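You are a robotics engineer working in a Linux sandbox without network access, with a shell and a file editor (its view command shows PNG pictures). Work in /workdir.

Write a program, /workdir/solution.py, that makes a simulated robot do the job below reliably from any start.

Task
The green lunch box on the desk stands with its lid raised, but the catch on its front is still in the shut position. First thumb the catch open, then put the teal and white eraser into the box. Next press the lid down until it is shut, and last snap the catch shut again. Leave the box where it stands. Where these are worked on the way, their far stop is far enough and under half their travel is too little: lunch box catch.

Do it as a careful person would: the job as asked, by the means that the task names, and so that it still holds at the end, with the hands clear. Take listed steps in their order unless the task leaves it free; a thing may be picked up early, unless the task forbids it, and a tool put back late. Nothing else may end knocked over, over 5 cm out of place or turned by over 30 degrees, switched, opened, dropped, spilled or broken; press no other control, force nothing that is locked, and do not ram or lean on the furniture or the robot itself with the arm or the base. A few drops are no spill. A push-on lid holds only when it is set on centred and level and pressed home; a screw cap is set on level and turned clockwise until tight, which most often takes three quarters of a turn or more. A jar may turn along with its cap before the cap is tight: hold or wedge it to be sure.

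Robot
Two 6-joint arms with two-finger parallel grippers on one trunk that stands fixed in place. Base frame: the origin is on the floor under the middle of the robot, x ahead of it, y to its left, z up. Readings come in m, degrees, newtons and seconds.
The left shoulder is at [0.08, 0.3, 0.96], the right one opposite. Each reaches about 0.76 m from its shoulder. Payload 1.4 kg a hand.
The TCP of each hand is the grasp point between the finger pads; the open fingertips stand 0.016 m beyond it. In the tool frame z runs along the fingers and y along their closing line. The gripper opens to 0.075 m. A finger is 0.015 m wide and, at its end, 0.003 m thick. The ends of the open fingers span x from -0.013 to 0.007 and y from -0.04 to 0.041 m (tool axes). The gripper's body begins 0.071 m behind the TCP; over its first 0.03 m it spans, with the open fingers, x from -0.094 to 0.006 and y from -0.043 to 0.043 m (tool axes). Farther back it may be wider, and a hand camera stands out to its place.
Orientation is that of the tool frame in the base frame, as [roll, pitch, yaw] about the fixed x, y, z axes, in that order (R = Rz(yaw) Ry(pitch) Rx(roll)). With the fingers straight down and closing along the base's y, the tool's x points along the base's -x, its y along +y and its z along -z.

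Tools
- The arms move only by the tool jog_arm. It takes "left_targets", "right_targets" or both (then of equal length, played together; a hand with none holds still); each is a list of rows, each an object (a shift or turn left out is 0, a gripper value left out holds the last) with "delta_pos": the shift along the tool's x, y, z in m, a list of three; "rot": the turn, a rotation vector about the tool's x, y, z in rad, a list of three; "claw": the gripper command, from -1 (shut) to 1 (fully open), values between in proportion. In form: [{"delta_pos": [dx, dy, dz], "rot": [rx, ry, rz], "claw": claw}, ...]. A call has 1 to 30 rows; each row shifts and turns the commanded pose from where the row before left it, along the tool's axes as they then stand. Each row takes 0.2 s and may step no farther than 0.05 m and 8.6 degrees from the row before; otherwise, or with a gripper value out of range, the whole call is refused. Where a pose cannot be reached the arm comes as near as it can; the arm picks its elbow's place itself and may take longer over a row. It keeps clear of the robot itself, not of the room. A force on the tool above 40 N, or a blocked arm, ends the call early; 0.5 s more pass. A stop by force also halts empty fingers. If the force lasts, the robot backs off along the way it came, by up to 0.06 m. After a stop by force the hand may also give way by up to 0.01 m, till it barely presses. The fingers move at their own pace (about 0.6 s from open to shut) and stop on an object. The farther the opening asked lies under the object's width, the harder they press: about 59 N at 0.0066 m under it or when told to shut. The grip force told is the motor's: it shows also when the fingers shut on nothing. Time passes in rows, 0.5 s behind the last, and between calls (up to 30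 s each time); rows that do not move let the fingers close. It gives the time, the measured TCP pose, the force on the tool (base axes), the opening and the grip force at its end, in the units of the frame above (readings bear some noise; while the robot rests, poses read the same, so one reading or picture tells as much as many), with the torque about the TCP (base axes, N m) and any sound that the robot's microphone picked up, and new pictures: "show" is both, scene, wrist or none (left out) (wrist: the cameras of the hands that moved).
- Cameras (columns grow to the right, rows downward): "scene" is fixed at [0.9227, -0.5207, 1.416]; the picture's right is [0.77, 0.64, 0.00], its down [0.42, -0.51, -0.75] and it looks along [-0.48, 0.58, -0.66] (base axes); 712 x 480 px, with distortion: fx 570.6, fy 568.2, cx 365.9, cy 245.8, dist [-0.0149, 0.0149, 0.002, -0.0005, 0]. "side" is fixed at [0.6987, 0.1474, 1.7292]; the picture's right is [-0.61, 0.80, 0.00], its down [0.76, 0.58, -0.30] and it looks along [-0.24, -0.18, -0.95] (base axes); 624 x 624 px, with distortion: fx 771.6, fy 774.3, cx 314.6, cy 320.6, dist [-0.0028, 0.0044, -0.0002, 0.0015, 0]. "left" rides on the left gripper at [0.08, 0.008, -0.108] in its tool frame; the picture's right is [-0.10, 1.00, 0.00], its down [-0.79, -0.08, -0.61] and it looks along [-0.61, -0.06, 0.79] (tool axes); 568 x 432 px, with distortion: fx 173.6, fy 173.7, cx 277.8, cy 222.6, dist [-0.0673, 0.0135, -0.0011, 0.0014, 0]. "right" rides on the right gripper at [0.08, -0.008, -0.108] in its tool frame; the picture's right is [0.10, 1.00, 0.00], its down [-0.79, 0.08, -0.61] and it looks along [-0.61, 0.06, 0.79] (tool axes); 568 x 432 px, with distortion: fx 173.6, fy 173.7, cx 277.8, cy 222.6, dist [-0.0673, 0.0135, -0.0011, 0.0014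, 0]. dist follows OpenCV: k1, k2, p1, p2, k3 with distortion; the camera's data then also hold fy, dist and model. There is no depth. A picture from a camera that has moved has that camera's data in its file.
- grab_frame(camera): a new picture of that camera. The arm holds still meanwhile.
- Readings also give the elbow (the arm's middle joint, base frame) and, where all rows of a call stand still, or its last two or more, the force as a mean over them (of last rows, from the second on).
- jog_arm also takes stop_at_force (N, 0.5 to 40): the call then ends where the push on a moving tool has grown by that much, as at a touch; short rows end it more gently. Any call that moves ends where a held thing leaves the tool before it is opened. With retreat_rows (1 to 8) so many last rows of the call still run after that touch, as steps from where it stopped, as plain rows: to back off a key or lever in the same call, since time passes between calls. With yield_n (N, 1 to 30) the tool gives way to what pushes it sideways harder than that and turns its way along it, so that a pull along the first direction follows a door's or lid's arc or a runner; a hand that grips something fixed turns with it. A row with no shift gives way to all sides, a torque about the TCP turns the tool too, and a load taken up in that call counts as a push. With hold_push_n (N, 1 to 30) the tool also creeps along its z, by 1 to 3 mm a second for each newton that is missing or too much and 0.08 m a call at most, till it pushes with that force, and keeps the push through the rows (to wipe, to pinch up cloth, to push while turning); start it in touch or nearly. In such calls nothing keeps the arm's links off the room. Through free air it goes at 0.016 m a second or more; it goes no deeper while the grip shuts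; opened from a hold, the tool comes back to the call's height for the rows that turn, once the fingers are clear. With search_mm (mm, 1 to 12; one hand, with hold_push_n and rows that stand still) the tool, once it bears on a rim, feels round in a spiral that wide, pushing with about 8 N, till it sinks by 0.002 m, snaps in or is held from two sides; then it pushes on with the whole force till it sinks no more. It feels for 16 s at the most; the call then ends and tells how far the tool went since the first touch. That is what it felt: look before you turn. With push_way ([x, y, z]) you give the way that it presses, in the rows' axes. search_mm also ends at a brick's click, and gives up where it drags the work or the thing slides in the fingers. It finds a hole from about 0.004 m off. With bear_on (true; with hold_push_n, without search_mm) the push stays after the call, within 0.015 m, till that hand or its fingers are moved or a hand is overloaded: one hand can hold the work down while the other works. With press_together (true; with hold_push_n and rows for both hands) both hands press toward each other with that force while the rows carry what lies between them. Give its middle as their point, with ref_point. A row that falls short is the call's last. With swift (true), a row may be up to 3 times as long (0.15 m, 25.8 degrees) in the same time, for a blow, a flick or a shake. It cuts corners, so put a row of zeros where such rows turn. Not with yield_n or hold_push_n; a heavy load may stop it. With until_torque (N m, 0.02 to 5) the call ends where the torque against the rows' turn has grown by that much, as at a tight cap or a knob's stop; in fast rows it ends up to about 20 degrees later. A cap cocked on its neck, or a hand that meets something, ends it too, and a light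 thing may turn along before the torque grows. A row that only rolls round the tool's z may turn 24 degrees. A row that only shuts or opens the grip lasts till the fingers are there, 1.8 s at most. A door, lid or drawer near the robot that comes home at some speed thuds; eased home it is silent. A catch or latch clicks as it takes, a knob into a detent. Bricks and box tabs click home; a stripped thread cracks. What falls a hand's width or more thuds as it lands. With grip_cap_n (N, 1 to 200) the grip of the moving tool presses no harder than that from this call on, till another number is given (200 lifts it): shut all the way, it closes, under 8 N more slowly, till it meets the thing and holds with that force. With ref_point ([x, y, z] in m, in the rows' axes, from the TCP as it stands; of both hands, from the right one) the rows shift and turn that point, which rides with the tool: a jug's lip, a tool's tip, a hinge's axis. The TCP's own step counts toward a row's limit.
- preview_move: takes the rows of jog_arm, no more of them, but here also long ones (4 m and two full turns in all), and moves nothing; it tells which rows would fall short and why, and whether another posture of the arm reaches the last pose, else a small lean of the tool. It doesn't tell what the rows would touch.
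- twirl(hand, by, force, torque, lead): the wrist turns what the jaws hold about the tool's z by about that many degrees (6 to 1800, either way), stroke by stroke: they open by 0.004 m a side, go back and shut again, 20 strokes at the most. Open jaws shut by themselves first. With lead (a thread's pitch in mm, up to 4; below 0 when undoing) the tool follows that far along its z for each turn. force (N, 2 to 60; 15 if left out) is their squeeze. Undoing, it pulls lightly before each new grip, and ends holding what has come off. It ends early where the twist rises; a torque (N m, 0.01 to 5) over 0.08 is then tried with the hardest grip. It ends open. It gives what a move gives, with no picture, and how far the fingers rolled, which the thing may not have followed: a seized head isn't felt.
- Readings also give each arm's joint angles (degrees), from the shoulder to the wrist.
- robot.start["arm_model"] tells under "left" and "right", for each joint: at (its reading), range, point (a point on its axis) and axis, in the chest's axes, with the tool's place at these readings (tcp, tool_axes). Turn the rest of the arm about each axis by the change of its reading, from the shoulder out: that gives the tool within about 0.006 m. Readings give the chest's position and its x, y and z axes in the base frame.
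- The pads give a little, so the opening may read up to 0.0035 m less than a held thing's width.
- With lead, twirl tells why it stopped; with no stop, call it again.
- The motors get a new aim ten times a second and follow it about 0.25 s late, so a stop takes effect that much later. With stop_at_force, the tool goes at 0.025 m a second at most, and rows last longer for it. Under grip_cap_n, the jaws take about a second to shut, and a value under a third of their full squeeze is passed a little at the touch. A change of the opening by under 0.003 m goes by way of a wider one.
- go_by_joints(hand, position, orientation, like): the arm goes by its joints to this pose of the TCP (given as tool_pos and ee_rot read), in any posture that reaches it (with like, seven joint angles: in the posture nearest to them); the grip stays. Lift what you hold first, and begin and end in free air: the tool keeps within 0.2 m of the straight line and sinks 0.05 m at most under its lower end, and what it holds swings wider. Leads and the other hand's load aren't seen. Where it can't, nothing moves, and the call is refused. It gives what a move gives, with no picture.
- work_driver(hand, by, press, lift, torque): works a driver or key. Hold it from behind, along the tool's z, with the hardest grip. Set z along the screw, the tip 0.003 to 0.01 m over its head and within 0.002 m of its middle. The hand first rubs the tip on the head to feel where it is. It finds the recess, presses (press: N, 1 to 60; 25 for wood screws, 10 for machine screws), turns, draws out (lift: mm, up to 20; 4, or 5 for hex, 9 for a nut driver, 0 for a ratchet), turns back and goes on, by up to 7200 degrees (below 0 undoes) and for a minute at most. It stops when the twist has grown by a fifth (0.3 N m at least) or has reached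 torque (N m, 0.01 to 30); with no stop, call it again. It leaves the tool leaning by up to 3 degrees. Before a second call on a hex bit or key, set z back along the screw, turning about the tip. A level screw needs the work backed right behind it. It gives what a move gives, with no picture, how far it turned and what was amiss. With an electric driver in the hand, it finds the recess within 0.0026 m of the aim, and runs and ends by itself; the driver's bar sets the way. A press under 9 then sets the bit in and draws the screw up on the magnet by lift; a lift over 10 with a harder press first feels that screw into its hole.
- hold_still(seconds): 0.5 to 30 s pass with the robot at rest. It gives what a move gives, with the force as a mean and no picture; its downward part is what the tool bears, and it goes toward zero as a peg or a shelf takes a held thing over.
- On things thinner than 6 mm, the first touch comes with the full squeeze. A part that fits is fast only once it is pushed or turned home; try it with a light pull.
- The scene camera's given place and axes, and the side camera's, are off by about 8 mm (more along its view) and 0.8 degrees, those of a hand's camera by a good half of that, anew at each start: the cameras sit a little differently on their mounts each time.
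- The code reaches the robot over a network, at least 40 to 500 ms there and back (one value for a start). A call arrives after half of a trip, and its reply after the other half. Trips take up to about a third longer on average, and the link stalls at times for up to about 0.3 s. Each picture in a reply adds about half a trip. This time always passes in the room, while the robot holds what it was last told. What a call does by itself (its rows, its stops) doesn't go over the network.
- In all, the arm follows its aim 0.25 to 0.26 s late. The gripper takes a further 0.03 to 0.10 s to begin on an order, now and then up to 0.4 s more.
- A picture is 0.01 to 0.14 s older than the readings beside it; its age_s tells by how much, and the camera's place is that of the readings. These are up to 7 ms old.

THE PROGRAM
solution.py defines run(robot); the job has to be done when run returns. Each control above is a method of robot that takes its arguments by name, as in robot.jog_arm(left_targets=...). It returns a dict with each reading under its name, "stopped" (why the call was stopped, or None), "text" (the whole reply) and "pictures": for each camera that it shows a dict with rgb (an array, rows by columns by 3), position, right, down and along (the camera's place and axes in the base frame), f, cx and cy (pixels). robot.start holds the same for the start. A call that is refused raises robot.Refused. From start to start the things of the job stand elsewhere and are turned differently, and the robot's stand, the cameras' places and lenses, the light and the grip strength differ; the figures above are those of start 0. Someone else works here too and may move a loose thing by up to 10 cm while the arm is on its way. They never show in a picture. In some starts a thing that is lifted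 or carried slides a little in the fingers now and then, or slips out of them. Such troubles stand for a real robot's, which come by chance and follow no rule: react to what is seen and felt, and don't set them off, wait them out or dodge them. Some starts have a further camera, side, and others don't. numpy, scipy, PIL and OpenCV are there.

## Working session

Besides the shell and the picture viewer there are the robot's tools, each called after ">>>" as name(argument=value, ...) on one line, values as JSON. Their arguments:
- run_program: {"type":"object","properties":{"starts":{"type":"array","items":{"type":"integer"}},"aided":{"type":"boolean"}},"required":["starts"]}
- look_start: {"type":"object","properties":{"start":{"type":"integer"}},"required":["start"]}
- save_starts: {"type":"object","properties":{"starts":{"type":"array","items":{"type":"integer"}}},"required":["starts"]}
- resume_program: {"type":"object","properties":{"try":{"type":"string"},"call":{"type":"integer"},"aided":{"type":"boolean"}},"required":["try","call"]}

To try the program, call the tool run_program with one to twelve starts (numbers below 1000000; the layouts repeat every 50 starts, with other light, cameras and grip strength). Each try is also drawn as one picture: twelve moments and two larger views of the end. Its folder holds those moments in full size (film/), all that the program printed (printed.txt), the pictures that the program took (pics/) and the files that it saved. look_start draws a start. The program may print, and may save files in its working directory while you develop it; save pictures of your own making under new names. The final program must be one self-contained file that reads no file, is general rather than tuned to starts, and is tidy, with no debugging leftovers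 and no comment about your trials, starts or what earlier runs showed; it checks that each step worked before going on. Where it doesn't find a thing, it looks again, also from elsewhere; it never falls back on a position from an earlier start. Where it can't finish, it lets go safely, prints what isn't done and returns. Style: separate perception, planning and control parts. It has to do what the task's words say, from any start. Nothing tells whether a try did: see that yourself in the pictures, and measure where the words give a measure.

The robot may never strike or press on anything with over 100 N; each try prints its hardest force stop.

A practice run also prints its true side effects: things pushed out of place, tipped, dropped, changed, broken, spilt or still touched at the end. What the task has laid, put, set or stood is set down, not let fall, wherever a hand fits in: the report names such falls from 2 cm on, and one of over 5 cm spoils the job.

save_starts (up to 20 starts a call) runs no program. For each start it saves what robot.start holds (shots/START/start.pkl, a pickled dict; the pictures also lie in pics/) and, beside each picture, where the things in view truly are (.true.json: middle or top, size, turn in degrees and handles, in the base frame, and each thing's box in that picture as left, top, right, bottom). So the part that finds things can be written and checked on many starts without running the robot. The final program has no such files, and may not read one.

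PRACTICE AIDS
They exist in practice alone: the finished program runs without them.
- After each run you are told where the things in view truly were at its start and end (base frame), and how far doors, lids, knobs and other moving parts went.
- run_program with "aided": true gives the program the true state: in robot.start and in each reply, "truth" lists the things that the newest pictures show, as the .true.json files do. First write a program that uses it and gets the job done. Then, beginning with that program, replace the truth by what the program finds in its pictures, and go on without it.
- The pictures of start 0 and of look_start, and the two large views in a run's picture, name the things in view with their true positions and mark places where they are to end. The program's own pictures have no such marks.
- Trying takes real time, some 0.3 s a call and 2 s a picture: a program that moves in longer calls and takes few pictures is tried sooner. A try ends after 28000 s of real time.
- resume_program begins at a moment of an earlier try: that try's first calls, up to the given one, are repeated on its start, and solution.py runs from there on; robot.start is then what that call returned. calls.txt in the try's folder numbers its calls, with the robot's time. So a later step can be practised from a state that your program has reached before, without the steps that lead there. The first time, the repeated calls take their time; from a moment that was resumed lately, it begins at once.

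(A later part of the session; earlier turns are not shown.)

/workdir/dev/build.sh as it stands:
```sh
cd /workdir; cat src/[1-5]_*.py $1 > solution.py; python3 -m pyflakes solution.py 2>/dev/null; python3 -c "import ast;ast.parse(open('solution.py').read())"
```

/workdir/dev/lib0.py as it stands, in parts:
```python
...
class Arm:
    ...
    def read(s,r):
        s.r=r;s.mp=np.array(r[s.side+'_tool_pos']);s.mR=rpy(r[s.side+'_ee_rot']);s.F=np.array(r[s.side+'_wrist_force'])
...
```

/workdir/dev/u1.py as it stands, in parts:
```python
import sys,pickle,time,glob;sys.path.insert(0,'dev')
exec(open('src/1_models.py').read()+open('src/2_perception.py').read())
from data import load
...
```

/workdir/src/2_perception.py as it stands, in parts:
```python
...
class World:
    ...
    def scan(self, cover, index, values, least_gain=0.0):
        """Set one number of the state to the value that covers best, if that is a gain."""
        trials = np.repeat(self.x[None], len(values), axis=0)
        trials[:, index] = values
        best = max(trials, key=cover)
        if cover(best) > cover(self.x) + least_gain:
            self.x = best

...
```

```bash
cd /workdir && cat src/3_planning.py
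```

```text
# --------------------------------------------------------------------------------------
# Planning
# --------------------------------------------------------------------------------------

def wall_distance(points, low, high, inset):
    """Distance to the thin, round-cornered wall of the box or the lid."""
    corner = np.abs(points[:, :2]) - (0.044, 0.080)
    outward = (np.linalg.norm(np.maximum(corner, 0), axis=1)
               + np.minimum(corner.max(1), 0) - 0.025)
    share = np.clip((points[:, 2] - low) / (high - low), 0, 1)
    across = np.abs(outward + inset[0] + share * (inset[1] - inset[0])) - 0.0015
    beyond = np.maximum(low - points[:, 2], points[:, 2] - high)
    return np.hypot(np.maximum(across, 0), np.maximum(beyond, 0))


def block_distance(points, low, high):
    return np.linalg.norm(points - np.clip(points, low, high), axis=1)


def separation(first, second):
    """Least room between two sets of spheres."""
    return (cdist(first[:, :3], second[:, :3]) - first[:, 3:] - second[:, 3]).min()


def resting(point, R, opening=0.0):
    """The pose with axes R whose lower fingertip rests on a level face at a point."""
    height = 0.001 + 0.005 * abs(R[2, 0]) + (0.002 + opening / 2) * abs(R[2, 1])
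    return Pose.putting(TIP, point + height * UP, R)


def outward_sign(side):
    return 1 if side == "left" else -1


def other_side(side):
    return SIDES[side == "left"]


class Stop:
    """A tool pose to be passed, with the state of the hand and the lid at that moment.

    The first `touching` metres of the fingers are meant to meet the box.
    """

    def __init__(self, pose=None, opening=0.0, touching=0.0, lid=None, load=np.zeros((0, 4))):
        self.pose, self.opening, self.touching = pose, opening, touching
        self.lid, self.load = lid, load


class Plan:
    """Named stops of one arm in the frame of a thing, and what they cost."""

    def __init__(self, side, cost, grip=None, **stops):
        self.side, self.cost, self.grip, self.stops = side, cost, grip, stops
        self.joints = None

    def __getitem__(self, name):
        return self.stops[name].pose


class Grip(NamedTuple):
    """How a hand holds the eraser: its tilt when that lies level, and across which side."""

    side: str
    tilt: float
    lengthwise: bool

    def load(self):
        """Spheres of the eraser in the tool frame once the fingers have squared it."""
        level = aim(0, self.tilt)
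        half = 0.022 * level[1 if self.lengthwise else 0]
        middle = TIP + 0.002 * level[2]
        return np.c_[np.linspace(middle - half, middle + half, 5), np.full(5, 0.012)]

    def release_opening(self):
        return FULL_OPENING if self.lengthwise else ERASER_WIDTH + 0.016


class Planner:
    """Chooses postures and routes that the arms reach and that keep them clear."""

    HOOK = millimetres(-70.5, 0, 59.4)
    LID_RIM = millimetres(-69.7, 0, 45.2)
    LID_BACK = millimetres((-75.3, 0, 52.2), (-66.8, 0, 68.2), (-59.1, 0, 73.8))
    SEARCH_PLACES = millimetres((0, 0, 0), (-30, 190, 0), (90, 200, 0), (-30, 330, 0),
                                (-140, 60, 0), (-140, -60, 0), (-30, -190, 0))
    TIPPING_GAP = 0.05
    CARRY_HEIGHT = 0.062
    LEAST_SPARE = np.array([6, 6, 22, 6, 15, 6])
    EASY_SPARE = np.array([20, 20, 50, 20, 35, 20])

    def __init__(self, world):
        self.world, self.tried = world, []

    def arm_spheres(self, side, q, stop):
        hand = np.vstack(finger_spheres(stop.opening) + [HAND_BODY, stop.load])
        return np.vstack([placed(self.world.tool(side, q), hand)]
                         + self.world.chains[side].link_spheres(q))

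    def beam_clearance(self, side, q):
        """Room to the zone round the robot's beam that it will not let a hand enter.

        The robot goes by its own readings there, so this room is surer and counts double.
        """
        hand = self.world.chains[side].forward(q).out(HAND_BODY[:, :3])
        return 2 * (block_distance(hand, *BEAM_ZONE).min() - 0.002)

    def clearance(self, side, q, stop, other=None):
        """Least room between an arm and the desk, the box, the beam and the other arm."""
        world = self.world
        spheres, tool = self.arm_spheres(side, q, stop), world.tool(side, q)
        behind_tip = np.maximum(TIP[2] - tool.into(spheres[:, :3])[:, 2], 0)
        local, radii = world.box().into(spheres[:, :3]), spheres[:, 3]
        in_lid = lid_pose(world.lid if stop.lid is None else stop.lid).into(local)
        in_catch = catch_pose(world.catch).into(local)
        box = np.min([wall_distance(local, 0.0, RIM, (0.0085, 0.0015)),
                      wall_distance(in_lid, 0.045, LID_TOP, (0.0015, 0.005)),
                      block_distance(in_lid, (-0.062, -0.096, 0.071), (0.06, 0.096, LID_TOP)),
                      block_distance(in_lid, LID_PARTS[1][0], LID_PARTS[1][-1]),
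                      block_distance(in_catch, CATCH_PARTS[0][0], CATCH_PARTS[0][-1]),
                      block_distance(in_catch, CATCH_PARTS[1][0], CATCH_PARTS[1][-1])], axis=0)
        room = min((box - radii)[behind_tip >= stop.touching].min(),
                   (local[:, 2] - radii)[behind_tip > 0.05].min(), self.beam_clearance(side, q))
        return room if other is None else min(room, separation(spheres, other) - 0.01)

    def rate(self, plan, frame):
        """Solve a plan's stops; add to its cost for strain, tight places and earlier failure."""
        stops, plan.joints, spare = list(plan.stops.values()), [], np.inf
        for stop in stops:
            plan.joints.append(self.world.joints_for(plan.side, frame @ stop.pose))
            spare = np.minimum(spare, self.world.chains[plan.side].spare(plan.joints[-1]))
            if np.any(spare < self.LEAST_SPARE):
                return False
        checks = list(zip(plan.joints, stops))[::-1]
        for a, b, first, second in zip(plan.joints, plan.joints[1:], stops, stops[1:]):
            count = 1 + int(np.linalg.norm(second.pose.p - first.pose.p) / 0.022)
            stop = max(first, second, key=lambda stop: stop.touching)
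            checks += [(a + (b - a) * k / count, stop) for k in range(1, count)]
        room = np.inf
        for q, stop in checks:
            room = min(room, self.clearance(plan.side, q, stop))
            if room < 0.002:
                return False
        plan.cost += np.sum((np.maximum(self.EASY_SPARE - spare, 0) / 15) ** 2)
        plan.cost += (max(0.016 - room, 0) / 0.006) ** 2
        plan.cost += sum(np.abs(plan.joints[-1] - other.joints[-1]).max() < 6
                         for other in self.tried if other.side == plan.side)
        return True

    def best(self, plans, frame, count=1):
        """The cheapest feasible plans."""
        chosen = []
        for plan in sorted(plans, key=lambda plan: plan.cost):
            if len(chosen) >= count and plan.cost >= chosen[-1].cost:
                break
            if self.rate(plan, frame):
                chosen = sorted(chosen + [plan], key=lambda plan: plan.cost)[:count]
        return chosen

    def best_pair(self, holds, works):
        """The cheapest plans to hold and to work that keep out of each other's way."""
        box, working = self.world.box(), {}
        for side in SIDES:
            working[side] = [
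                (plan, np.vstack([self.arm_spheres(side, q, Stop()) for q in plan.joints[::2]]))
                for plan in self.best(works(side), box, count=20)]
        least, chosen = np.inf, None
        for hold in sorted(itertools.chain(*map(holds, SIDES)), key=lambda plan: plan.cost):
            partners = working[other_side(hold.side)]
            if partners and hold.cost + partners[0][0].cost < least and self.rate(hold, box):
                spheres = self.arm_spheres(hold.side, hold.joints[-1], Stop())
                for work, swept in partners:
                    if hold.cost + work.cost >= least:
                        break
                    room = separation(spheres, swept)
                    cost = hold.cost + work.cost + (max(0.035 - room, 0) / 0.01) ** 2
                    if room > 0.01 and cost < least:
                        least, chosen = cost, (hold, work)
        if chosen is None:
            raise Retry("the two hands cannot both reach the box")
        return chosen

    def bearing(self, side, point):
        """The heading, in the box frame, along which an arm reaches a point of that frame."""
        world = self.world
        return world.chains[side].azimuth(world.box().out(point)) - world.box_yaw

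    def presses(self, side, places, height):
        """Ways to bear down with the shut fingertips on a level face of the box."""
        sign, on_lid = outward_sign(side), height > RIM
        for x, y in places:
            point = np.array([x, sign * y, height])
            bearing = self.bearing(side, point)
            for swing, tilt, roll in itertools.product((-15, 0, 15, 30), range(20, 61, 10),
                                                       (0, -45, 45, -90, 90)):
                R = aim(bearing - sign * swing, tilt, roll)
                press, lid = resting(point, R), 0.0 if on_lid else None
                rise = (max(RIM - height, 0) + 0.03) * UP - 0.025 * R[:, 2]
                cost = (swing / 25) ** 2 + (tilt / 40) ** 2 + (roll / 120) ** 2 + (y / 0.08) ** 2
                yield Plan(side, cost, above=Stop(press.shifted(rise), lid=lid),
                           near=Stop(press.shifted(0.015 * UP), lid=lid),
                           press=Stop(press, touching=0.035 * on_lid, lid=lid))

    def floor_holds(self, side):
        places = itertools.product((-0.025, -0.01, 0.01), (0.025, 0.045, 0.065))
        return self.presses(side, places, FLOOR)

    def lid_holds(self, side):
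        return self.presses(side, itertools.product((-0.035, -0.015), (0.03, 0.06)), LID_TOP)

    def catch_openings(self, side):
        """Ways to hook the shut fingers behind the catch and lay it over."""
        plate = catch_pose(CATCH_TRAVEL).out(millimetres(-76, 0, 51))
        for heading, tilt in itertools.product(range(-40, 41, 10), range(15, 61, 5)):
            R = aim(heading, tilt)
            hook = Pose.putting(millimetres(6, 0, 2), self.HOOK, R)
            flat = Pose.putting(TIP, plate, R)
            cost = (heading / 18) ** 2 + ((tilt - 20) / 25) ** 2
            yield Plan(side, cost,
                       above=Stop(hook.shifted(millimetres(0, 0, 45))),
                       behind=Stop(hook.shifted(millimetres(7, 0, 4)), touching=0.04),
                       hook=Stop(hook, touching=0.04),
                       over=Stop(flat.shifted(millimetres(0, 0, 16)), touching=0.06),
                       flat=Stop(flat, touching=0.06))

    def catch_closings(self, side):
        """Ways to wedge the shut fingers under the catch, raise it and push it home."""
        path = dict(before=(-130, 26), low=(-118, 11), under=(-95, 11), rising=(-96, 30),
                    upright=(-91, 43), home=(-80, 50))
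        for heading, tilt, roll in itertools.product(range(-30, 31, 10), range(35, 61, 5),
                                                     (-90, 90)):
            R = aim(heading, tilt, roll)
            cost = (heading / 15) ** 2 + ((tilt - 52) / 12) ** 2
            yield Plan(side, cost, **{
                name: Stop(Pose.putting(TIP, millimetres(x, 0, z), R), touching=0.05, lid=0.0)
                for name, (x, z) in path.items()})

    def behind_lid(self, R, angle, corner, gap):
        """The pose whose upper finger passes by a gap over a corner of the lid's front."""
        along, upper = R[:, 2], R[:, 1] * np.sign(R[2, 1])
        point = lid_pose(angle).out(self.LID_BACK[corner])
        return Pose.putting(TIP, point + 0.017 * along + (gap - self.TIPPING_GAP / 2) * upper, R)

    def under_lid(self, R, angle, depth):
        """The pose whose lower finger carries the lid's rim, so far behind its tip."""
        along, upper = R[:, 2], R[:, 1] * np.sign(R[2, 1])
        rim = lid_pose(angle).out(self.LID_RIM)
        return Pose.putting(TIP, rim + depth * along + FULL_OPENING / 2 * upper, R)

    def lid_closings(self, side, bite):
        """Ways to straddle the lid's edge, tip it forward and lower it on one finger."""
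        start, gap = self.world.lid, self.TIPPING_GAP
        for heading, first, last, roll in itertools.product(
                range(-20, 21, 10), range(30, 81, 5), (50, 58, 66), (-90, 90)):
            def axes(angle):
                return aim(heading, np.interp(angle, (10, start), (last, first)), roll)

            R = axes(start)
            corner = np.argmax(lid_pose(start).out(self.LID_BACK) @ (R[:, 1] * np.sign(R[2, 1])))
            around = self.behind_lid(R, start, corner, 0.012)
            stops = dict(before=Stop(around.shifted(-0.07 * R[:, 2]), gap),
                         around=Stop(around, gap))
            for angle in np.arange(start, 52, -7):
                pose = self.behind_lid(axes(angle), angle, corner, -bite)
                stops[f"tip {angle:.0f}"] = Stop(pose, gap, 0.085, angle)
            for angle, depth in ((32, 20), (22, 17), (12, 14), (6, 11)):
                pose = self.under_lid(axes(angle), angle, depth / 1000)
                stops[f"lower {angle}"] = Stop(pose, FULL_OPENING, 0.085, angle)
            stops["out"] = Stop(pose.shifted(millimetres(-25, 0, 5)), FULL_OPENING, 0.085, 0.0)
            cost = (heading / 10) ** 2 + ((first - 40) / 15) ** 2 + ((last - 56) / 12) ** 2
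            yield Plan(side, cost, **stops)

    def grasps(self, eraser):
        """Ways to take the eraser across its width or its length, in its own frame."""
        yaw = np.degrees(np.arctan2(eraser.R[1, 0], eraser.R[0, 0]))
        for side, swing, tilt in itertools.product(SIDES, range(-70, 71, 5), range(0, 71, 5)):
            heading = self.world.chains[side].azimuth(eraser.p) - yaw + swing
            skew = abs((heading + 90) % 180 - 90)
            lengthwise = skew > 45
            skew = 90 - skew if lengthwise else skew
            if skew <= (8 if lengthwise else 40):
                opening = FULL_OPENING if lengthwise else 0.045 + 0.0005 * skew
                past_middle = 0.004 * np.sin(np.radians(tilt)) * about_z(heading)[:, 0]
                pose = resting(past_middle, aim(heading, tilt))
                cost = ((skew / 12) ** 2 + (swing / 40) ** 2 + ((tilt - 20) / 25) ** 2
                        + 3 * lengthwise)
                yield Plan(side, cost, Grip(side, tilt, lengthwise),
                           above=Stop(pose.shifted(self.CARRY_HEIGHT * UP), opening),
                           down=Stop(pose, opening))

    def puts(self, grip, places, leans):
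        """Ways to set the held eraser down at places of the box frame."""
        load, opening = grip.load(), grip.release_opening()
        for point, cost in places:
            bearing = self.bearing(grip.side, point)
            for swing, (pitch, roll) in itertools.product((-30, -15, 0, 15, 30), leans):
                R = aim(bearing + swing, grip.tilt + pitch, roll)
                pose = resting(point + 0.0004 * abs(pitch) * UP, R, opening)
                awkward = (swing / 40) ** 2 + (pitch / 8) ** 2 + (roll / 12) ** 2
                yield Plan(grip.side, cost + awkward, grip,
                           above=Stop(pose.shifted(self.CARRY_HEIGHT * UP), opening, load=load),
                           down=Stop(pose, opening, load=load))

    def put_in_box(self, grip):
        """The best way to set the held eraser on the floor of the box, or None."""
        places = [(np.array([x, y, FLOOR]), (x / 0.04) ** 2 + (y / 0.1) ** 2)
                  for x in (-0.02, 0.0, 0.018) for y in (-0.04, -0.02, 0.0, 0.02, 0.04, 0.055)]
        leans = [(pitch, 0) for pitch in (-20, -10, 0, 5, 10, 20)]
        return next(iter(self.best(self.puts(grip, places, leans), self.world.box())), None)

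    def transfer(self, eraser, put_in_box):
        """The cheapest grasp that has a put to follow, with their cost, or None."""
        least, chosen = np.inf, None
        for grasp in sorted(self.grasps(eraser), key=lambda plan: plan.cost):
            if grasp.cost < least and self.rate(grasp, eraser) and grasp.cost < least:
                put = put_in_box(grasp.grip)
                if put and grasp.cost + put.cost < least:
                    least, chosen = grasp.cost + put.cost, grasp
        return chosen and (least, chosen)

    def put_on_desk(self, grip, put_in_box):
        """The best way to leave the eraser beside the box for a better grasp, or None."""
        box, options = self.world.box(), []
        places = [(box.into(box.p + (x, outward_sign(grip.side) * y, 0)), 0.0)
                  for x in (-0.025, 0.0) for y in (0.18, 0.22)]
        for put in self.best(self.puts(grip, places, [(0, 0)]), box, count=20):
            tool = box @ put["down"]
            yaw = np.degrees(np.arctan2(tool.R[1, 1], tool.R[0, 1])) + 90 * (not grip.lengthwise)
            lying = Pose([*tool.out(TIP)[:2], self.world.desk], about_z(yaw))
            onward = self.transfer(lying, put_in_box)
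            if onward:
                put.cost += onward[0]
                options.append(put)
        return min(options, key=lambda put: put.cost, default=None)

    def grasp(self, put_in_box):
        """The best grasp of the eraser, if need be one for setting it down on the way."""
        eraser = self.world.eraser()
        direct = self.transfer(eraser, put_in_box)
        if direct:
            return direct[1]
        for grasp in self.best(self.grasps(eraser), eraser, count=4):
            if self.put_on_desk(grasp.grip, put_in_box):
                return grasp
        raise Retry("the eraser is out of reach")

    def detours(self, side, start, goal):
        """Lists of poses that an arm may go by, the least roundabout first."""
        world = self.world
        first, last = world.tool(side, start), world.tool(side, goal)
        middle = Pose((first.p + last.p) / 2, world.tool(side, (start + goal) / 2).R)
        ways = np.array([UP, -world.box().R[:, 0], [0, outward_sign(side), 0]])
        amounts = itertools.product((0, 0.02, 0.045, 0.08, 0.14), (0, 0.05, 0.1),
                                    (0, 0.07, 0.16, 0.24))
        for shift in sorted(np.array(list(amounts)) @ ways, key=np.linalg.norm):
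            ends = [first.shifted(shift), last.shifted(shift)]
            for detour in ([middle.shifted(shift)], ends[:1], ends[1:], ends):
                yield detour, np.linalg.norm(shift)

    def route(self, side, start, goal, stop, other):
        """Joint waypoints from start to goal that keep clear, by a detour if need be."""
        world, direct = self.world, [] if len(stop.load) else [([], 0.0)]
        wanted = min(0.013 if len(stop.load) else 0.025,
                     *(self.clearance(side, q, stop, other) - 0.002 for q in (start, goal)))
        lowest = min(world.tool(side, q).p[2] for q in (start, goal)) - 0.01
        best_room, best_path = min(wanted - 0.005, 0.0), None
        for detour, size in itertools.chain(direct, self.detours(side, start, goal)):
            path = [start] + [world.joints_for(side, pose) for pose in detour] + [goal]
            if any(np.any(world.chains[side].spare(q) < self.LEAST_SPARE) for q in path[1:-1]):
                continue
            room = np.inf
            for q in np.vstack([np.linspace(a, b, 2 + int(np.abs(b - a).max() / 2.5))
                                for a, b in zip(path, path[1:])]):
                room = min(room, self.clearance(side, q, stop, other),
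                           wanted + world.tool(side, q).p[2] - lowest)
                if room <= best_room:
                    break
            if room > best_room:
                best_room, best_path = room, path[1:]
            if best_path and best_room >= wanted - 2 * size * abs(wanted):
                break
        if best_path is None:
            raise Retry(f"the {side} arm finds no clear route")
        return best_path

    def standoff(self, side, stop, other):
        """The joint angles a little short of a stop, where the arm's error does no harm."""
        box = self.world.box()
        options = [self.world.joints_for(side, box @ stop.pose.shifted(millimetres(x, 0, z)))
                   for x, z in ((-12, 12), (-6, 14), (0, 17))]
        return max(options, key=lambda q: min(self.clearance(side, q, stop, other), 0.02))

    def way_out(self, side, q, stop, other):
        """The end of a straight move that takes a hand away from whatever is near it."""
        world, tool = self.world, self.world.tool(side, q)
        back = -world.box().R[:, 0]

        def room(shift):
            path = [world.joints_for(side, tool.shifted(share * shift))
                    for share in np.linspace(0.15, 1, 7)]
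            if world.chains[side].spare(path[-1]).min() < 3:
                return -np.inf
            rooms = [self.clearance(side, q, stop, other) for q in path]
            return min(rooms) + 0.2 * min(rooms[-1], 0.03)

        shifts = [0.065 * UP, 0.065 * UP + 0.02 * back, -0.08 * tool.R[:, 2],
                  0.04 * UP + 0.05 * back, 0.01 * UP + 0.06 * back, 0.01 * UP + 0.035 * back]
        return tool.shifted(max(shifts, key=room))

    def rest(self, side, height=0.17, inward=5):
        """The joint angles at which an arm waits, clear of the work."""
        sign = outward_sign(side)
        pose = Pose([0.33, sign * 0.36, self.world.desk + height], aim(-sign * inward, 10))
        return self.world.joints_for(side, pose)

    def lookout(self, point):
        """A pose of either hand from which its camera sees a point of the desk, or None."""
        plans = []
        for side, swing, tilt, beyond, height in itertools.product(
                SIDES, (0, -25, 25), (10, 20, 30, 40), (0.0, -0.04, -0.08), (0.1, 0.15)):
            heading = self.world.chains[side].azimuth(point) + swing
            tip = point + height * UP + beyond * about_z(heading)[:, 0]
            cost = (swing / 25) ** 2 + (tilt / 25) ** 2 + (beyond / 0.06) ** 2 + 10 * height
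            pose = Pose.putting(TIP, tip, aim(heading, tilt))
            plans.append(Plan(side, cost, look=Stop(pose, FULL_OPENING)))
        return next(iter(self.best(plans, Pose(np.zeros(3), np.eye(3)))), None)
```

```bash
cd /workdir && cat src/4_control.py src/5_task.py
```

```text
# --------------------------------------------------------------------------------------
# Control
# --------------------------------------------------------------------------------------

class Rig:
    """The link to the robot: makes its calls and keeps the latest readings."""

    def __init__(self, robot):
        self.robot, self.reading, self.sounds = robot, robot.start, ""
        self.cameras = [name for name in ("scene", "side") if name in robot.start["pictures"]]
        self.world = World({side: Chain(robot.start, side) for side in SIDES})
        self.joints = {side: chain.read_joints(robot.start)
                       for side, chain in self.world.chains.items()}
        self.arms = {side: Arm(self, side) for side in SIDES}

    def call(self, name, **arguments):
        reply = getattr(self.robot, name)(**arguments)
        if "left_tool_pos" in reply:
            self.reading = reply
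            for side, chain in self.world.chains.items():
                q = chain.read_joints(reply)
                if np.abs(q - self.joints[side]).max() > 0.1:
                    self.world.arm_moved(side, q - self.joints[side])
                self.joints[side] = q
        self.sounds += str(reply.get("heard", ""))
        return reply

    def view(self, name, reply=None):
        reply = reply or self.call("grab_frame", camera=name)
        openings = {side: arm.opening for side, arm in self.arms.items()}
        return View(name, reply["pictures"][name], dict(self.joints), openings)

    def calibrate(self):
        """Find how the hand cameras sit, by watching the fingers open and shut."""
        views = {side: [] for side in SIDES}
        for claw in (0.9, 0.35, -0.2, -0.75):
            rows = [dict(claw=claw)] * 3
            reply = self.call("jog_arm", left_targets=rows, right_targets=rows, show="wrist")
            for side in SIDES:
                self.arms[side].claw = claw
                views[side].append(self.view(side, reply))
        for side, chain in self.world.chains.items():
            stated = chain.read_tool(self.reading).inverse() @ views[side][-1].stated
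            self.world.mounts[side] = calibrate_mount(views[side], stated)


class Arm:
    """Moves one soft arm to true poses, leading its command by friction and by force."""

    STIFFNESS = np.array([80.0, 80.0, 80.0, 10.0, 10.0, 10.0])
    FRICTION_LAG = np.array([0.18, 0.62, 0.4, 0.33, 0.28, 0.22])
    MOST_BIAS = 0.7
    MOST_LEAD = (0.08, 14.0)
    BRISK, SLOW, GENTLE = 0.03, 0.01, 0.005

    def __init__(self, rig, side):
        self.rig, self.world, self.side = rig, rig.world, side
        self.chain = rig.world.chains[side]
        self.command, self.claw = rig.joints[side], 1.0
        self.bias, self.lag, self.heading = np.zeros(6), self.FRICTION_LAG, np.zeros(6)
        self.pressing = self.adrift = False

    @property
    def q(self):
        return self.rig.joints[self.side]

    @property
    def opening(self):
        return self.rig.reading[self.side + "_opening"]

    @property
    def tool(self):
        return self.world.tool(self.side, self.q)

    @property
    def tip(self):
        return self.tool.out(TIP)

    def rows(self, start, goal, step):
        """Jog rows along a straight line in joint space, none longer than step."""
        for count in itertools.count(1):
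            poses = [self.chain.forward(q) for q in np.linspace(start, goal, count + 1)]
            moves = [a.inverse() @ b for a, b in zip(poses, poses[1:])]
            if all(np.linalg.norm(move.p) <= step
                   and np.linalg.norm(turn_vector(move.R)) <= min(0.13, 6 * step)
                   for move in moves):
                return [dict(delta_pos=move.p.tolist(), rot=turn_vector(move.R).tolist(),
                             claw=self.claw) for move in moves]

    def send(self, commands, step, **options):
        """Play joint commands; a stop or a row out of reach ends the attempt."""
        rows = []
        for command in commands:
            command = np.clip(command, self.chain.limits[:, 0] + 2, self.chain.limits[:, 1] - 2)
            rows += self.rows(self.command, command, step)
            self.command = command
        for first in range(0, len(rows), 30):
            reply = self.rig.call("jog_arm", **{self.side + "_targets": rows[first:first + 30]},
                                  **options)
            if reply["stopped"] or "out of reach" in reply["text"]:
                self.command, self.adrift = self.q, True
                raise Retry(reply["stopped"] or f"the {self.side} arm fell short of its way")

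    def reseat(self):
        """After a stop the commanded pose is unsure; in free air, set it anew."""
        if self.adrift:
            pose = self.chain.forward(self.q)
            angles = Rotation.from_matrix(pose.R).as_euler("xyz", degrees=True)
            self.rig.call("go_by_joints", hand=self.side, position=pose.p.tolist(),
                          orientation=angles.tolist(),
                          like=list(self.rig.reading[self.side + "_joint angles"]))
            self.command, self.bias, self.adrift = self.chain.inverse(pose), np.zeros(6), False

    def follow(self, path, step):
        """Go through joint readings; gives what the joints fall short of the last.

        Each leg first takes up the friction, so that all joints set off together.
        """
        commands, q, lead = [], self.q, None
        for goal in path:
            heading = np.sign(goal - q) * (np.abs(goal - q) > 0.08)
            if lead is None or np.any(heading != self.heading):
                self.heading, lead = heading, self.bias + heading * self.lag
                commands.append(q + lead)
            commands.append(goal + lead)
            q = goal
        self.send(commands, step)
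        return q - self.q

    def learn(self, shortfall, share=1.0):
        """Lead later commands by what a move in free air fell short."""
        shortfall = share * np.clip(shortfall, -1, 1)
        self.bias = np.clip(self.bias + 0.7 * shortfall, -self.MOST_BIAS, self.MOST_BIAS)
        self.lag = np.clip(self.lag + 0.3 * shortfall * self.heading,
                           0.3 * self.FRICTION_LAG, 1.6 * self.FRICTION_LAG)

    def fly(self, path):
        """Go briskly through free air, and let the soft arm come to rest."""
        self.bias = self.bias / 2
        self.learn(self.follow(path, self.BRISK), 0.5)
        self.rig.call("hold_still", seconds=2.0)

    def move(self, poses, step=SLOW):
        """Go through true poses along straight lines; gives the joints' shortfall."""
        path, start = [], self.tool
        for pose in poses:
            count = 1 + int(start.gap(pose)[0] / 0.025)
            path += [self.world.joints_for(self.side, start.toward(pose, (k + 1) / count))
                     for k in range(count)]
            start = pose
        return self.follow(path, step)

    def settle(self, pose, tolerance=0.0015, step=SLOW):
        """Move to a true pose in free air and take out what friction leaves of the way."""
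        for _ in range(4):
            if np.linalg.norm(pose.out(TIP) - self.tip) < tolerance:
                break
            self.learn(self.move([pose], step))

    def press(self, pose, force, step=SLOW):
        """Lean on what the fingertips meet at a true pose, with up to a force in base axes.

        The command's lead is bounded, or the robot would take the arm for blocked.
        """
        q = self.world.joints_for(self.side, pose)
        lead = np.degrees(self.chain.tip_levers(q) @ force / self.STIFFNESS)
        gap = self.chain.forward(q).gap(self.chain.forward(q + lead))
        lead /= max(1.0, *np.divide(gap, self.MOST_LEAD))
        self.send([q + self.bias + lead], step)

    def ease(self):
        """Take away the push while the hand stays where it is."""
        self.pressing = False
        self.send([self.q + self.bias], self.SLOW)

    def set_opening(self, opening):
        """Ask for an opening, which the fingers take on during the next move."""
        self.claw = float(np.clip(2 * opening / FULL_OPENING - 1, -1, 1))

    def grip(self, opening, force=200):
        self.set_opening(opening)
        rows = [dict(claw=self.claw)] * 4
        self.rig.call("jog_arm", **{self.side + "_targets": rows}, grip_cap_n=force)



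# --------------------------------------------------------------------------------------
# The job
# --------------------------------------------------------------------------------------

class Job:
    """The four steps, each of which is checked and begun again if it did not work."""

    FLOOR_FORCE, LID_FORCE, GRIP_FORCE = 8, 12, 25
    ATTEMPTS = 6

    def __init__(self, robot):
        self.rig = Rig(robot)
        self.world, self.arms = self.rig.world, self.rig.arms
        self.planner = Planner(self.world)
        self.steps = [("open the catch", self.open_catch),
                      ("put the eraser into the box", self.stow_eraser),
                      ("press the lid shut", self.shut_lid),
                      ("snap the catch shut", self.shut_catch)]
        self.attempt = 0
        self.grasp = None
        self.lid_pressed_for = None

    def do(self):
        self.rig.calibrate()
        self.find_box()
        while self.steps:
            name, step = self.steps[0]
            for self.attempt in range(self.ATTEMPTS):
                try:
                    if self.attempt:
                        self.withdraw()
                        self.find_box()
                    step()
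                    break
                except Retry as trouble:
                    print(f"Could not yet {name}: {trouble}.")
            else:
                raise GiveUp("every attempt failed")
            self.steps.pop(0)
            self.planner.tried.clear()

    def abandon(self):
        """Put a held eraser back where it was taken, and take the hands away."""
        self.withdraw()
        if self.carrier:
            arm, eraser = self.carrier, self.world.eraser()
            self.travel(arm, eraser @ self.grasp["above"])
            self.set_down(arm, self.grasp, eraser)
            self.park(arm)

    # Looking

    def all_views(self):
        return [self.rig.view(name) for name in self.rig.cameras + list(SIDES)]

    def find_box(self):
        """Search for the box, if need be with the hands looking from higher up."""
        for posts in ((), (0.24, 25), (0.32, 12)):
            if posts:
                for arm in self.arms.values():
                    arm.fly([self.planner.rest(arm.side, *posts)])
            if self.world.find_box(self.all_views()):
                return
        raise GiveUp("the lunch box is not to be seen")

    def look(self, *arms, fixed=False, catch=False):
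        """Check the box through the arms' cameras, and through the fixed ones if asked."""
        views = [self.rig.view(name)
                 for name in [arm.side for arm in arms] + fixed * self.rig.cameras]
        if not self.world.track_box(views, catch):
            raise Retry("the box is not where it was")
        return views

    def find_eraser(self):
        """Search for the eraser, if need be with a hand going round the box."""
        world = self.world
        if world.find_eraser(self.look(*self.arms.values(), fixed=True)):
            return
        for place in self.planner.SEARCH_PLACES:
            plan = self.planner.lookout(world.box().out(place))
            if plan:
                arm = self.take_turn(plan.side)
                arm.set_opening(FULL_OPENING)
                self.travel(arm, plan["look"])
                if world.find_eraser(self.look(arm, fixed=True)):
                    return
        raise GiveUp("the eraser is not to be seen")

    def spot_eraser(self, arm, place):
        """Look for the eraser through a hand's camera, at a place first; tells if it is seen."""
        view = self.rig.view(arm.side)
        self.world.track_box([view])
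        return self.world.track_eraser(view, place) or self.world.find_eraser([view])

    # Getting about

    @property
    def carrier(self):
        """The arm that has the eraser between its fingers, or None."""
        if self.grasp and self.arms[self.grasp.side].opening > 0.006:
            return self.arms[self.grasp.side]
        return None

    def state_of(self, arm):
        if arm is self.carrier:
            return Stop(opening=arm.opening, load=self.grasp.grip.load())
        return Stop(opening=max(arm.opening, (arm.claw + 1) / 2 * FULL_OPENING))

    def box_axis(self, index):
        return self.world.box().R[:, index]

    def other_arm_spheres(self, arm):
        other = self.arms[other_side(arm.side)]
        return self.planner.arm_spheres(other.side, other.q, self.state_of(other))

    def route_to(self, arm, q):
        return self.planner.route(arm.side, arm.q, q, self.state_of(arm),
                                  self.other_arm_spheres(arm))

    def travel(self, arm, pose):
        arm.fly(self.route_to(arm, self.world.joints_for(arm.side, pose)))

    def park(self, arm):
        rest = self.planner.rest(arm.side)
        if np.abs(rest - arm.q).max() > 5:
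            arm.fly(self.route_to(arm, rest))

    def take_turn(self, side):
        """Park the other arm, and give the one that is to work alone."""
        self.park(self.arms[other_side(side)])
        return self.arms[side]

    def approach(self, plan, name):
        """Take an arm to a stop that lies clear of the box, and put it right by sight."""
        arm, stop = self.arms[plan.side], plan.stops[name]
        self.planner.tried.append(plan)
        if arm is not self.carrier and abs(arm.opening - stop.opening) > 0.003:
            arm.grip(stop.opening)
        standoff = self.planner.standoff(arm.side, stop, self.other_arm_spheres(arm))
        arm.fly(self.route_to(arm, standoff))
        self.look(arm, fixed=True)
        arm.settle(self.world.box() @ stop.pose, 0.003)
        return arm

    def withdraw(self):
        """Take both hands off the things and to their rests, a pressing one last."""
        self.lid_pressed_for = None
        for arm in sorted(self.arms.values(), key=lambda arm: arm.pressing):
            state, other = self.state_of(arm), self.other_arm_spheres(arm)
            low = arm.tip[2] < self.world.desk + 0.05
            if low or self.planner.clearance(arm.side, arm.q, state) < 0.015:
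                arm.ease()
                arm.move([self.planner.way_out(arm.side, arm.q, state, other)])
                self.world.box_touched()
        for arm in sorted(self.arms.values(), key=lambda arm: arm.tip[0]):
            self.park(arm)
            arm.reseat()

    def hold_down(self, plan, force):
        """Pin the box to the desk with one hand's fingertips."""
        arm = self.approach(plan, "above")
        arm.settle(self.world.box() @ plan["near"], 0.003)
        self.look(arm)
        press = self.world.box() @ plan["press"]
        arm.move([press], Arm.GENTLE)
        arm.press(press, -force * UP)
        arm.pressing = True
        self.world.box_touched()

    def let_up(self, plan):
        arm = self.arms[plan.side]
        arm.ease()
        arm.move([arm.tool.shifted(0.015 * UP), self.world.box() @ plan["above"]])
        self.world.box_touched()
        self.park(arm)

    # The catch

    def open_catch(self):
        """Pin the box with one hand, and thumb the catch over to its stop with the other."""
        world, far_enough = self.world, 0.7 * CATCH_TRAVEL
        if self.attempt and world.catch > far_enough:
            return
        hold, work = self.planner.best_pair(self.planner.floor_holds, self.planner.catch_openings)
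        self.hold_down(hold, self.FLOOR_FORCE)
        arm = self.approach(work, "above")
        arm.settle(world.box() @ work["behind"].shifted(0.012 * UP), 0.003)
        self.look(arm)
        box = world.box()
        arm.settle(box @ work["behind"], step=Arm.GENTLE)
        hook = box @ work["hook"]
        pull = unit(hook.R[:, 0] - 0.5 * self.box_axis(0))
        arm.move([hook], Arm.GENTLE)
        for force in (2.5, 3.5, 4.5, 6.0, 7.5, 9.0):
            arm.press(hook, force * pull, Arm.GENTLE)
            drawn = (hook.out(TIP) - arm.tip) @ self.box_axis(0)
            on_rim = box.into(arm.tip)[2] < RIM + 0.0045
            if drawn > (0.006 if on_rim else 0.012):
                break
        else:
            raise Retry("the catch does not give")
        arm.move([box @ work["over"], box @ work["flat"]], Arm.GENTLE)
        arm.press(box @ work["flat"], -1.5 * UP, Arm.GENTLE)
        arm.move([box @ work["over"], box @ work["above"]])
        world.box_touched()
        self.look(arm, fixed=True, catch=True)
        self.park(arm)
        self.let_up(hold)
        if world.catch < far_enough:
            raise Retry(f"the catch stands at only {world.catch:.0f} degrees")

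    def reach_under_catch(self, arm, work):
        """Slide the fingertips under the open catch without meeting its lip."""
        box = self.world.box()
        for dip in (0.0, 0.004, 0.007):
            low, under = (box @ work[name].shifted(-dip * UP) for name in ("low", "under"))
            arm.settle(low, 0.003, Arm.GENTLE)
            arm.learn(arm.move([low.toward(under, 0.4)], Arm.GENTLE))
            arm.move([under], Arm.GENTLE)
            short, _, high = box.into(arm.tip) - work["under"].out(TIP)
            if short > -0.005 and high < 0.008:
                return
        raise Retry("the fingers do not get under the catch")

    def shut_catch(self):
        """Raise the catch and push it home while the other hand keeps the lid pressed."""
        world = self.world
        hold, work = self.lid_pressed_for or self.press_lid()
        arm = self.approach(work, "before")
        self.look(arm)
        self.reach_under_catch(arm, work)
        self.rig.sounds = ""
        box = world.box()
        home = box @ work["home"]
        arm.learn(arm.move([box @ work["rising"], box @ work["upright"]], 0.004))
        arm.move([home], 0.004)
        for force in (2.0, 3.5, 5.0):
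            beyond, _, high = (arm.tip - home.out(TIP)) @ box.R
            if "click" in self.rig.sounds or beyond > 0.005 or high < -0.01:
                break
            arm.press(home, force * self.box_axis(0), Arm.GENTLE)
        arm.ease()
        arm.move([home.shifted(-0.03 * self.box_axis(0))])
        world.box_touched()
        self.look(*self.arms.values(), fixed=True, catch=True)
        self.park(arm)
        self.let_up(hold)
        if world.catch > (20 if "click" in self.rig.sounds else 6):
            raise Retry(f"the catch still stands at {world.catch:.0f} degrees")
        self.look(*self.arms.values(), fixed=True)
        self.check_lid()

    # The eraser

    def stow_eraser(self):
        """Carry the eraser into the box, by way of the desk if the grasp has to change."""
        world, put_in_box = self.world, functools.cache(self.planner.put_in_box)
        if not self.carrier:
            self.grasp = None
            self.find_eraser()
        for _ in range(3):
            if not self.carrier:
                if world.in_box(world.eraser().p):
                    self.withdraw()
                    return
                self.pick(put_in_box)
            grip = self.grasp.grip
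            plan = put_in_box(grip) or self.planner.put_on_desk(grip, put_in_box)
            if not plan:
                raise Retry("the hand cannot take the eraser to the box")
            arm = self.approach(plan, "above")
            self.set_down(arm, plan, world.box())
            world.box_touched()
            if not self.spot_eraser(arm, world.box().out(plan["down"].out(TIP))):
                raise Retry("the eraser is not where it was put")
        raise Retry("the eraser is not in the box")

    def pick(self, put_in_box):
        """Take the eraser from where it is last seen, and lift it."""
        for _ in range(4):
            grasp = self.planner.grasp(put_in_box)
            arm = self.take_turn(grasp.side)
            if self.close_in(arm, grasp):
                break
        else:
            raise Retry("the eraser keeps showing elsewhere")
        self.planner.tried.append(grasp)
        down = self.world.eraser() @ grasp["down"]
        self.lower(arm, down, 0.006)
        arm.grip(0.0, self.GRIP_FORCE)
        width = ERASER_LENGTH if grasp.grip.lengthwise else ERASER_WIDTH
        if not 0.008 < arm.opening < width + 0.006:
            arm.grip(grasp.stops["down"].opening)
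            raise Retry("the fingers did not get the eraser squarely")
        self.grasp = grasp
        arm.settle(down.shifted(self.planner.CARRY_HEIGHT * UP), 0.005)
        self.check_hold()

    def close_in(self, arm, grasp):
        """Bring the open hand just over the eraser; tells if the grasp still suits it."""
        world, planned = self.world, self.world.eraser()

        def suits(leeway):
            before = world.eraser()
            if not self.spot_eraser(arm, before.p):
                raise Retry("the eraser is not where it was")
            return (before.gap(world.eraser())[0] < leeway and planned.gap(world.eraser())[1] < 15
                    and self.planner.rate(grasp, world.eraser()))

        arm.set_opening(grasp.stops["above"].opening)
        self.travel(arm, (planned @ grasp["above"]).shifted(0.015 * UP))
        if not suits(0.035):
            return False
        arm.settle((world.eraser() @ grasp["down"]).shifted(0.03 * UP), 0.003)
        return suits(0.015)

    def lower(self, arm, pose, beyond):
        """Take the fingertips down until they, or what they hold, rest at a pose."""
        arm.settle(pose.shifted(0.02 * UP), 0.002)
        arm.move([pose.shifted(-beyond * UP)], Arm.GENTLE)

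    def set_down(self, arm, plan, frame):
        """Lower the held eraser until it rests, and only then let go."""
        self.lower(arm, frame @ plan["down"], 0.002)
        self.check_hold()
        arm.grip(plan.stops["down"].opening)
        self.grasp = None
        arm.settle(frame @ plan["above"], 0.005)

    def check_hold(self):
        if not self.carrier:
            raise Retry("the eraser has slipped out")

    # The lid

    def shut_lid(self):
        """Let the lid down, press it home and keep it pressed for the catch."""
        self.look(*self.arms.values(), fixed=True)
        if self.world.lid > 12:
            self.lower_lid()
        self.lid_pressed_for = self.press_lid()

    def lower_lid(self):
        """Tip the lid forward with one finger and let it down on the other."""
        world, bite = self.world, 0.004 + 0.002 * self.attempt
        ways = itertools.chain(*(self.planner.lid_closings(side, bite) for side in SIDES))
        plan = next(iter(self.planner.best(ways, world.box())), None)
        if not plan:
            raise Retry("the lid is out of reach")

        def poses(kind):
            return [world.box() @ plan[name] for name in plan.stops if name.startswith(kind)]

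        arm = self.approach(plan, "before")
        arm.settle(world.box() @ plan["around"], 0.002)
        self.look(arm)
        arm.move(poses("tip"), Arm.GENTLE)
        world.box_touched()
        self.look(arm, fixed=True)
        if world.lid > 66:
            raise Retry("the lid did not come forward")
        arm.set_opening(FULL_OPENING)
        arm.move(poses("lower")[:-1], 0.007)
        self.look(arm, fixed=True)
        arm.move(poses("lower")[-1:], Arm.GENTLE)
        out = world.box() @ plan["out"]
        arm.move([out], 0.003)
        arm.move([out.shifted(0.04 * UP - 0.03 * self.box_axis(0))])
        self.look(arm, fixed=True)
        self.park(arm)
        if world.lid > 12:
            raise Retry(f"the lid still stands at {world.lid:.0f} degrees")

    def press_lid(self):
        """Press the lid home and keep it so; gives the plans to hold it and to shut the catch."""
        hold, work = self.planner.best_pair(self.planner.lid_holds, self.planner.catch_closings)
        self.hold_down(hold, self.LID_FORCE)
        self.look(self.arms[hold.side], fixed=True)
        self.check_lid()
        return hold, work

    def check_lid(self):
        if self.world.lid > 3.5:
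            raise Retry(f"the lid still stands at {self.world.lid:.0f} degrees")


def run(robot):
    job = Job(robot)
    try:
        job.do()
    except (Retry, GiveUp, robot.Refused) as reason:
        print(f"Not done: {', '.join(name for name, _ in job.steps)} ({reason}).")
        for _ in range(3):
            with contextlib.suppress(Retry, GiveUp, robot.Refused):
                job.abandon()
                break
    else:
        print("Done: the eraser is in the lunch box, and lid and catch are shut.")
```

```bash
cd /workdir && python3 - <<'E'
import re
for f in ['1_models','2_perception','3_planning','4_control']:
    p=f'src/{f}.py'; s=open(p).read().strip('\n')+'\n\n\n'; open(p,'w').write(s)
p='src/5_task.py'; s=open(p).read().strip('\n')+'\n'; open(p,'w').write(s)
p='src/2_perception.py'; s=open(p).read()
s=s.replace("""        trials = np.repeat(self.x[None], len(values), axis=0)
        trials[:, index] = values
        best = max(trials, key=cover)""","""        states = np.repeat(self.x[None], len(values), axis=0)
        states[:, index] = values
        best = max(states, key=cover)""")
open(p,'w').write(s)
E
sh dev/build.sh; grep -n -B3 -A1 '^# ---' solution.py | head -80; wc -l solution.py; grep -n -i 'trial\|truth\|debug\|open(' solution.py; awk 'length>100' solution.py | wc -l; cp solution.py dev/solution_v1.py; md5sum solution.py
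```

```text
26-    """The job cannot be carried on safely."""
27-
28-
29:# --------------------------------------------------------------------------------------
30-# Geometry
31:# --------------------------------------------------------------------------------------
32-
--
119-    return np.array(points)
120-
121-
122:# --------------------------------------------------------------------------------------
123-# Models of the things and of the robot
124:# --------------------------------------------------------------------------------------
125-
--
271-        return self.inverse(self.read_tool(reading))
272-
273-
274:# --------------------------------------------------------------------------------------
275-# Perception
276:# --------------------------------------------------------------------------------------
277-
--
806-        return plain
807-
808-
809:# --------------------------------------------------------------------------------------
810-# Planning
811:# --------------------------------------------------------------------------------------
812-
--
1234-        return next(iter(self.best(plans, Pose(np.zeros(3), np.eye(3)))), None)
1235-
1236-
1237:# --------------------------------------------------------------------------------------
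1238-# Control
1239:# --------------------------------------------------------------------------------------
1240-
--
1419-        self.rig.call("jog_arm", **{self.side + "_targets": rows}, grip_cap_n=force)
1420-
1421-
1422:# --------------------------------------------------------------------------------------
1423-# The job
1424:# --------------------------------------------------------------------------------------
1425-
1819 solution.py
0
ef27fb7b100aff6126551b8741d9dd60  solution.py
```

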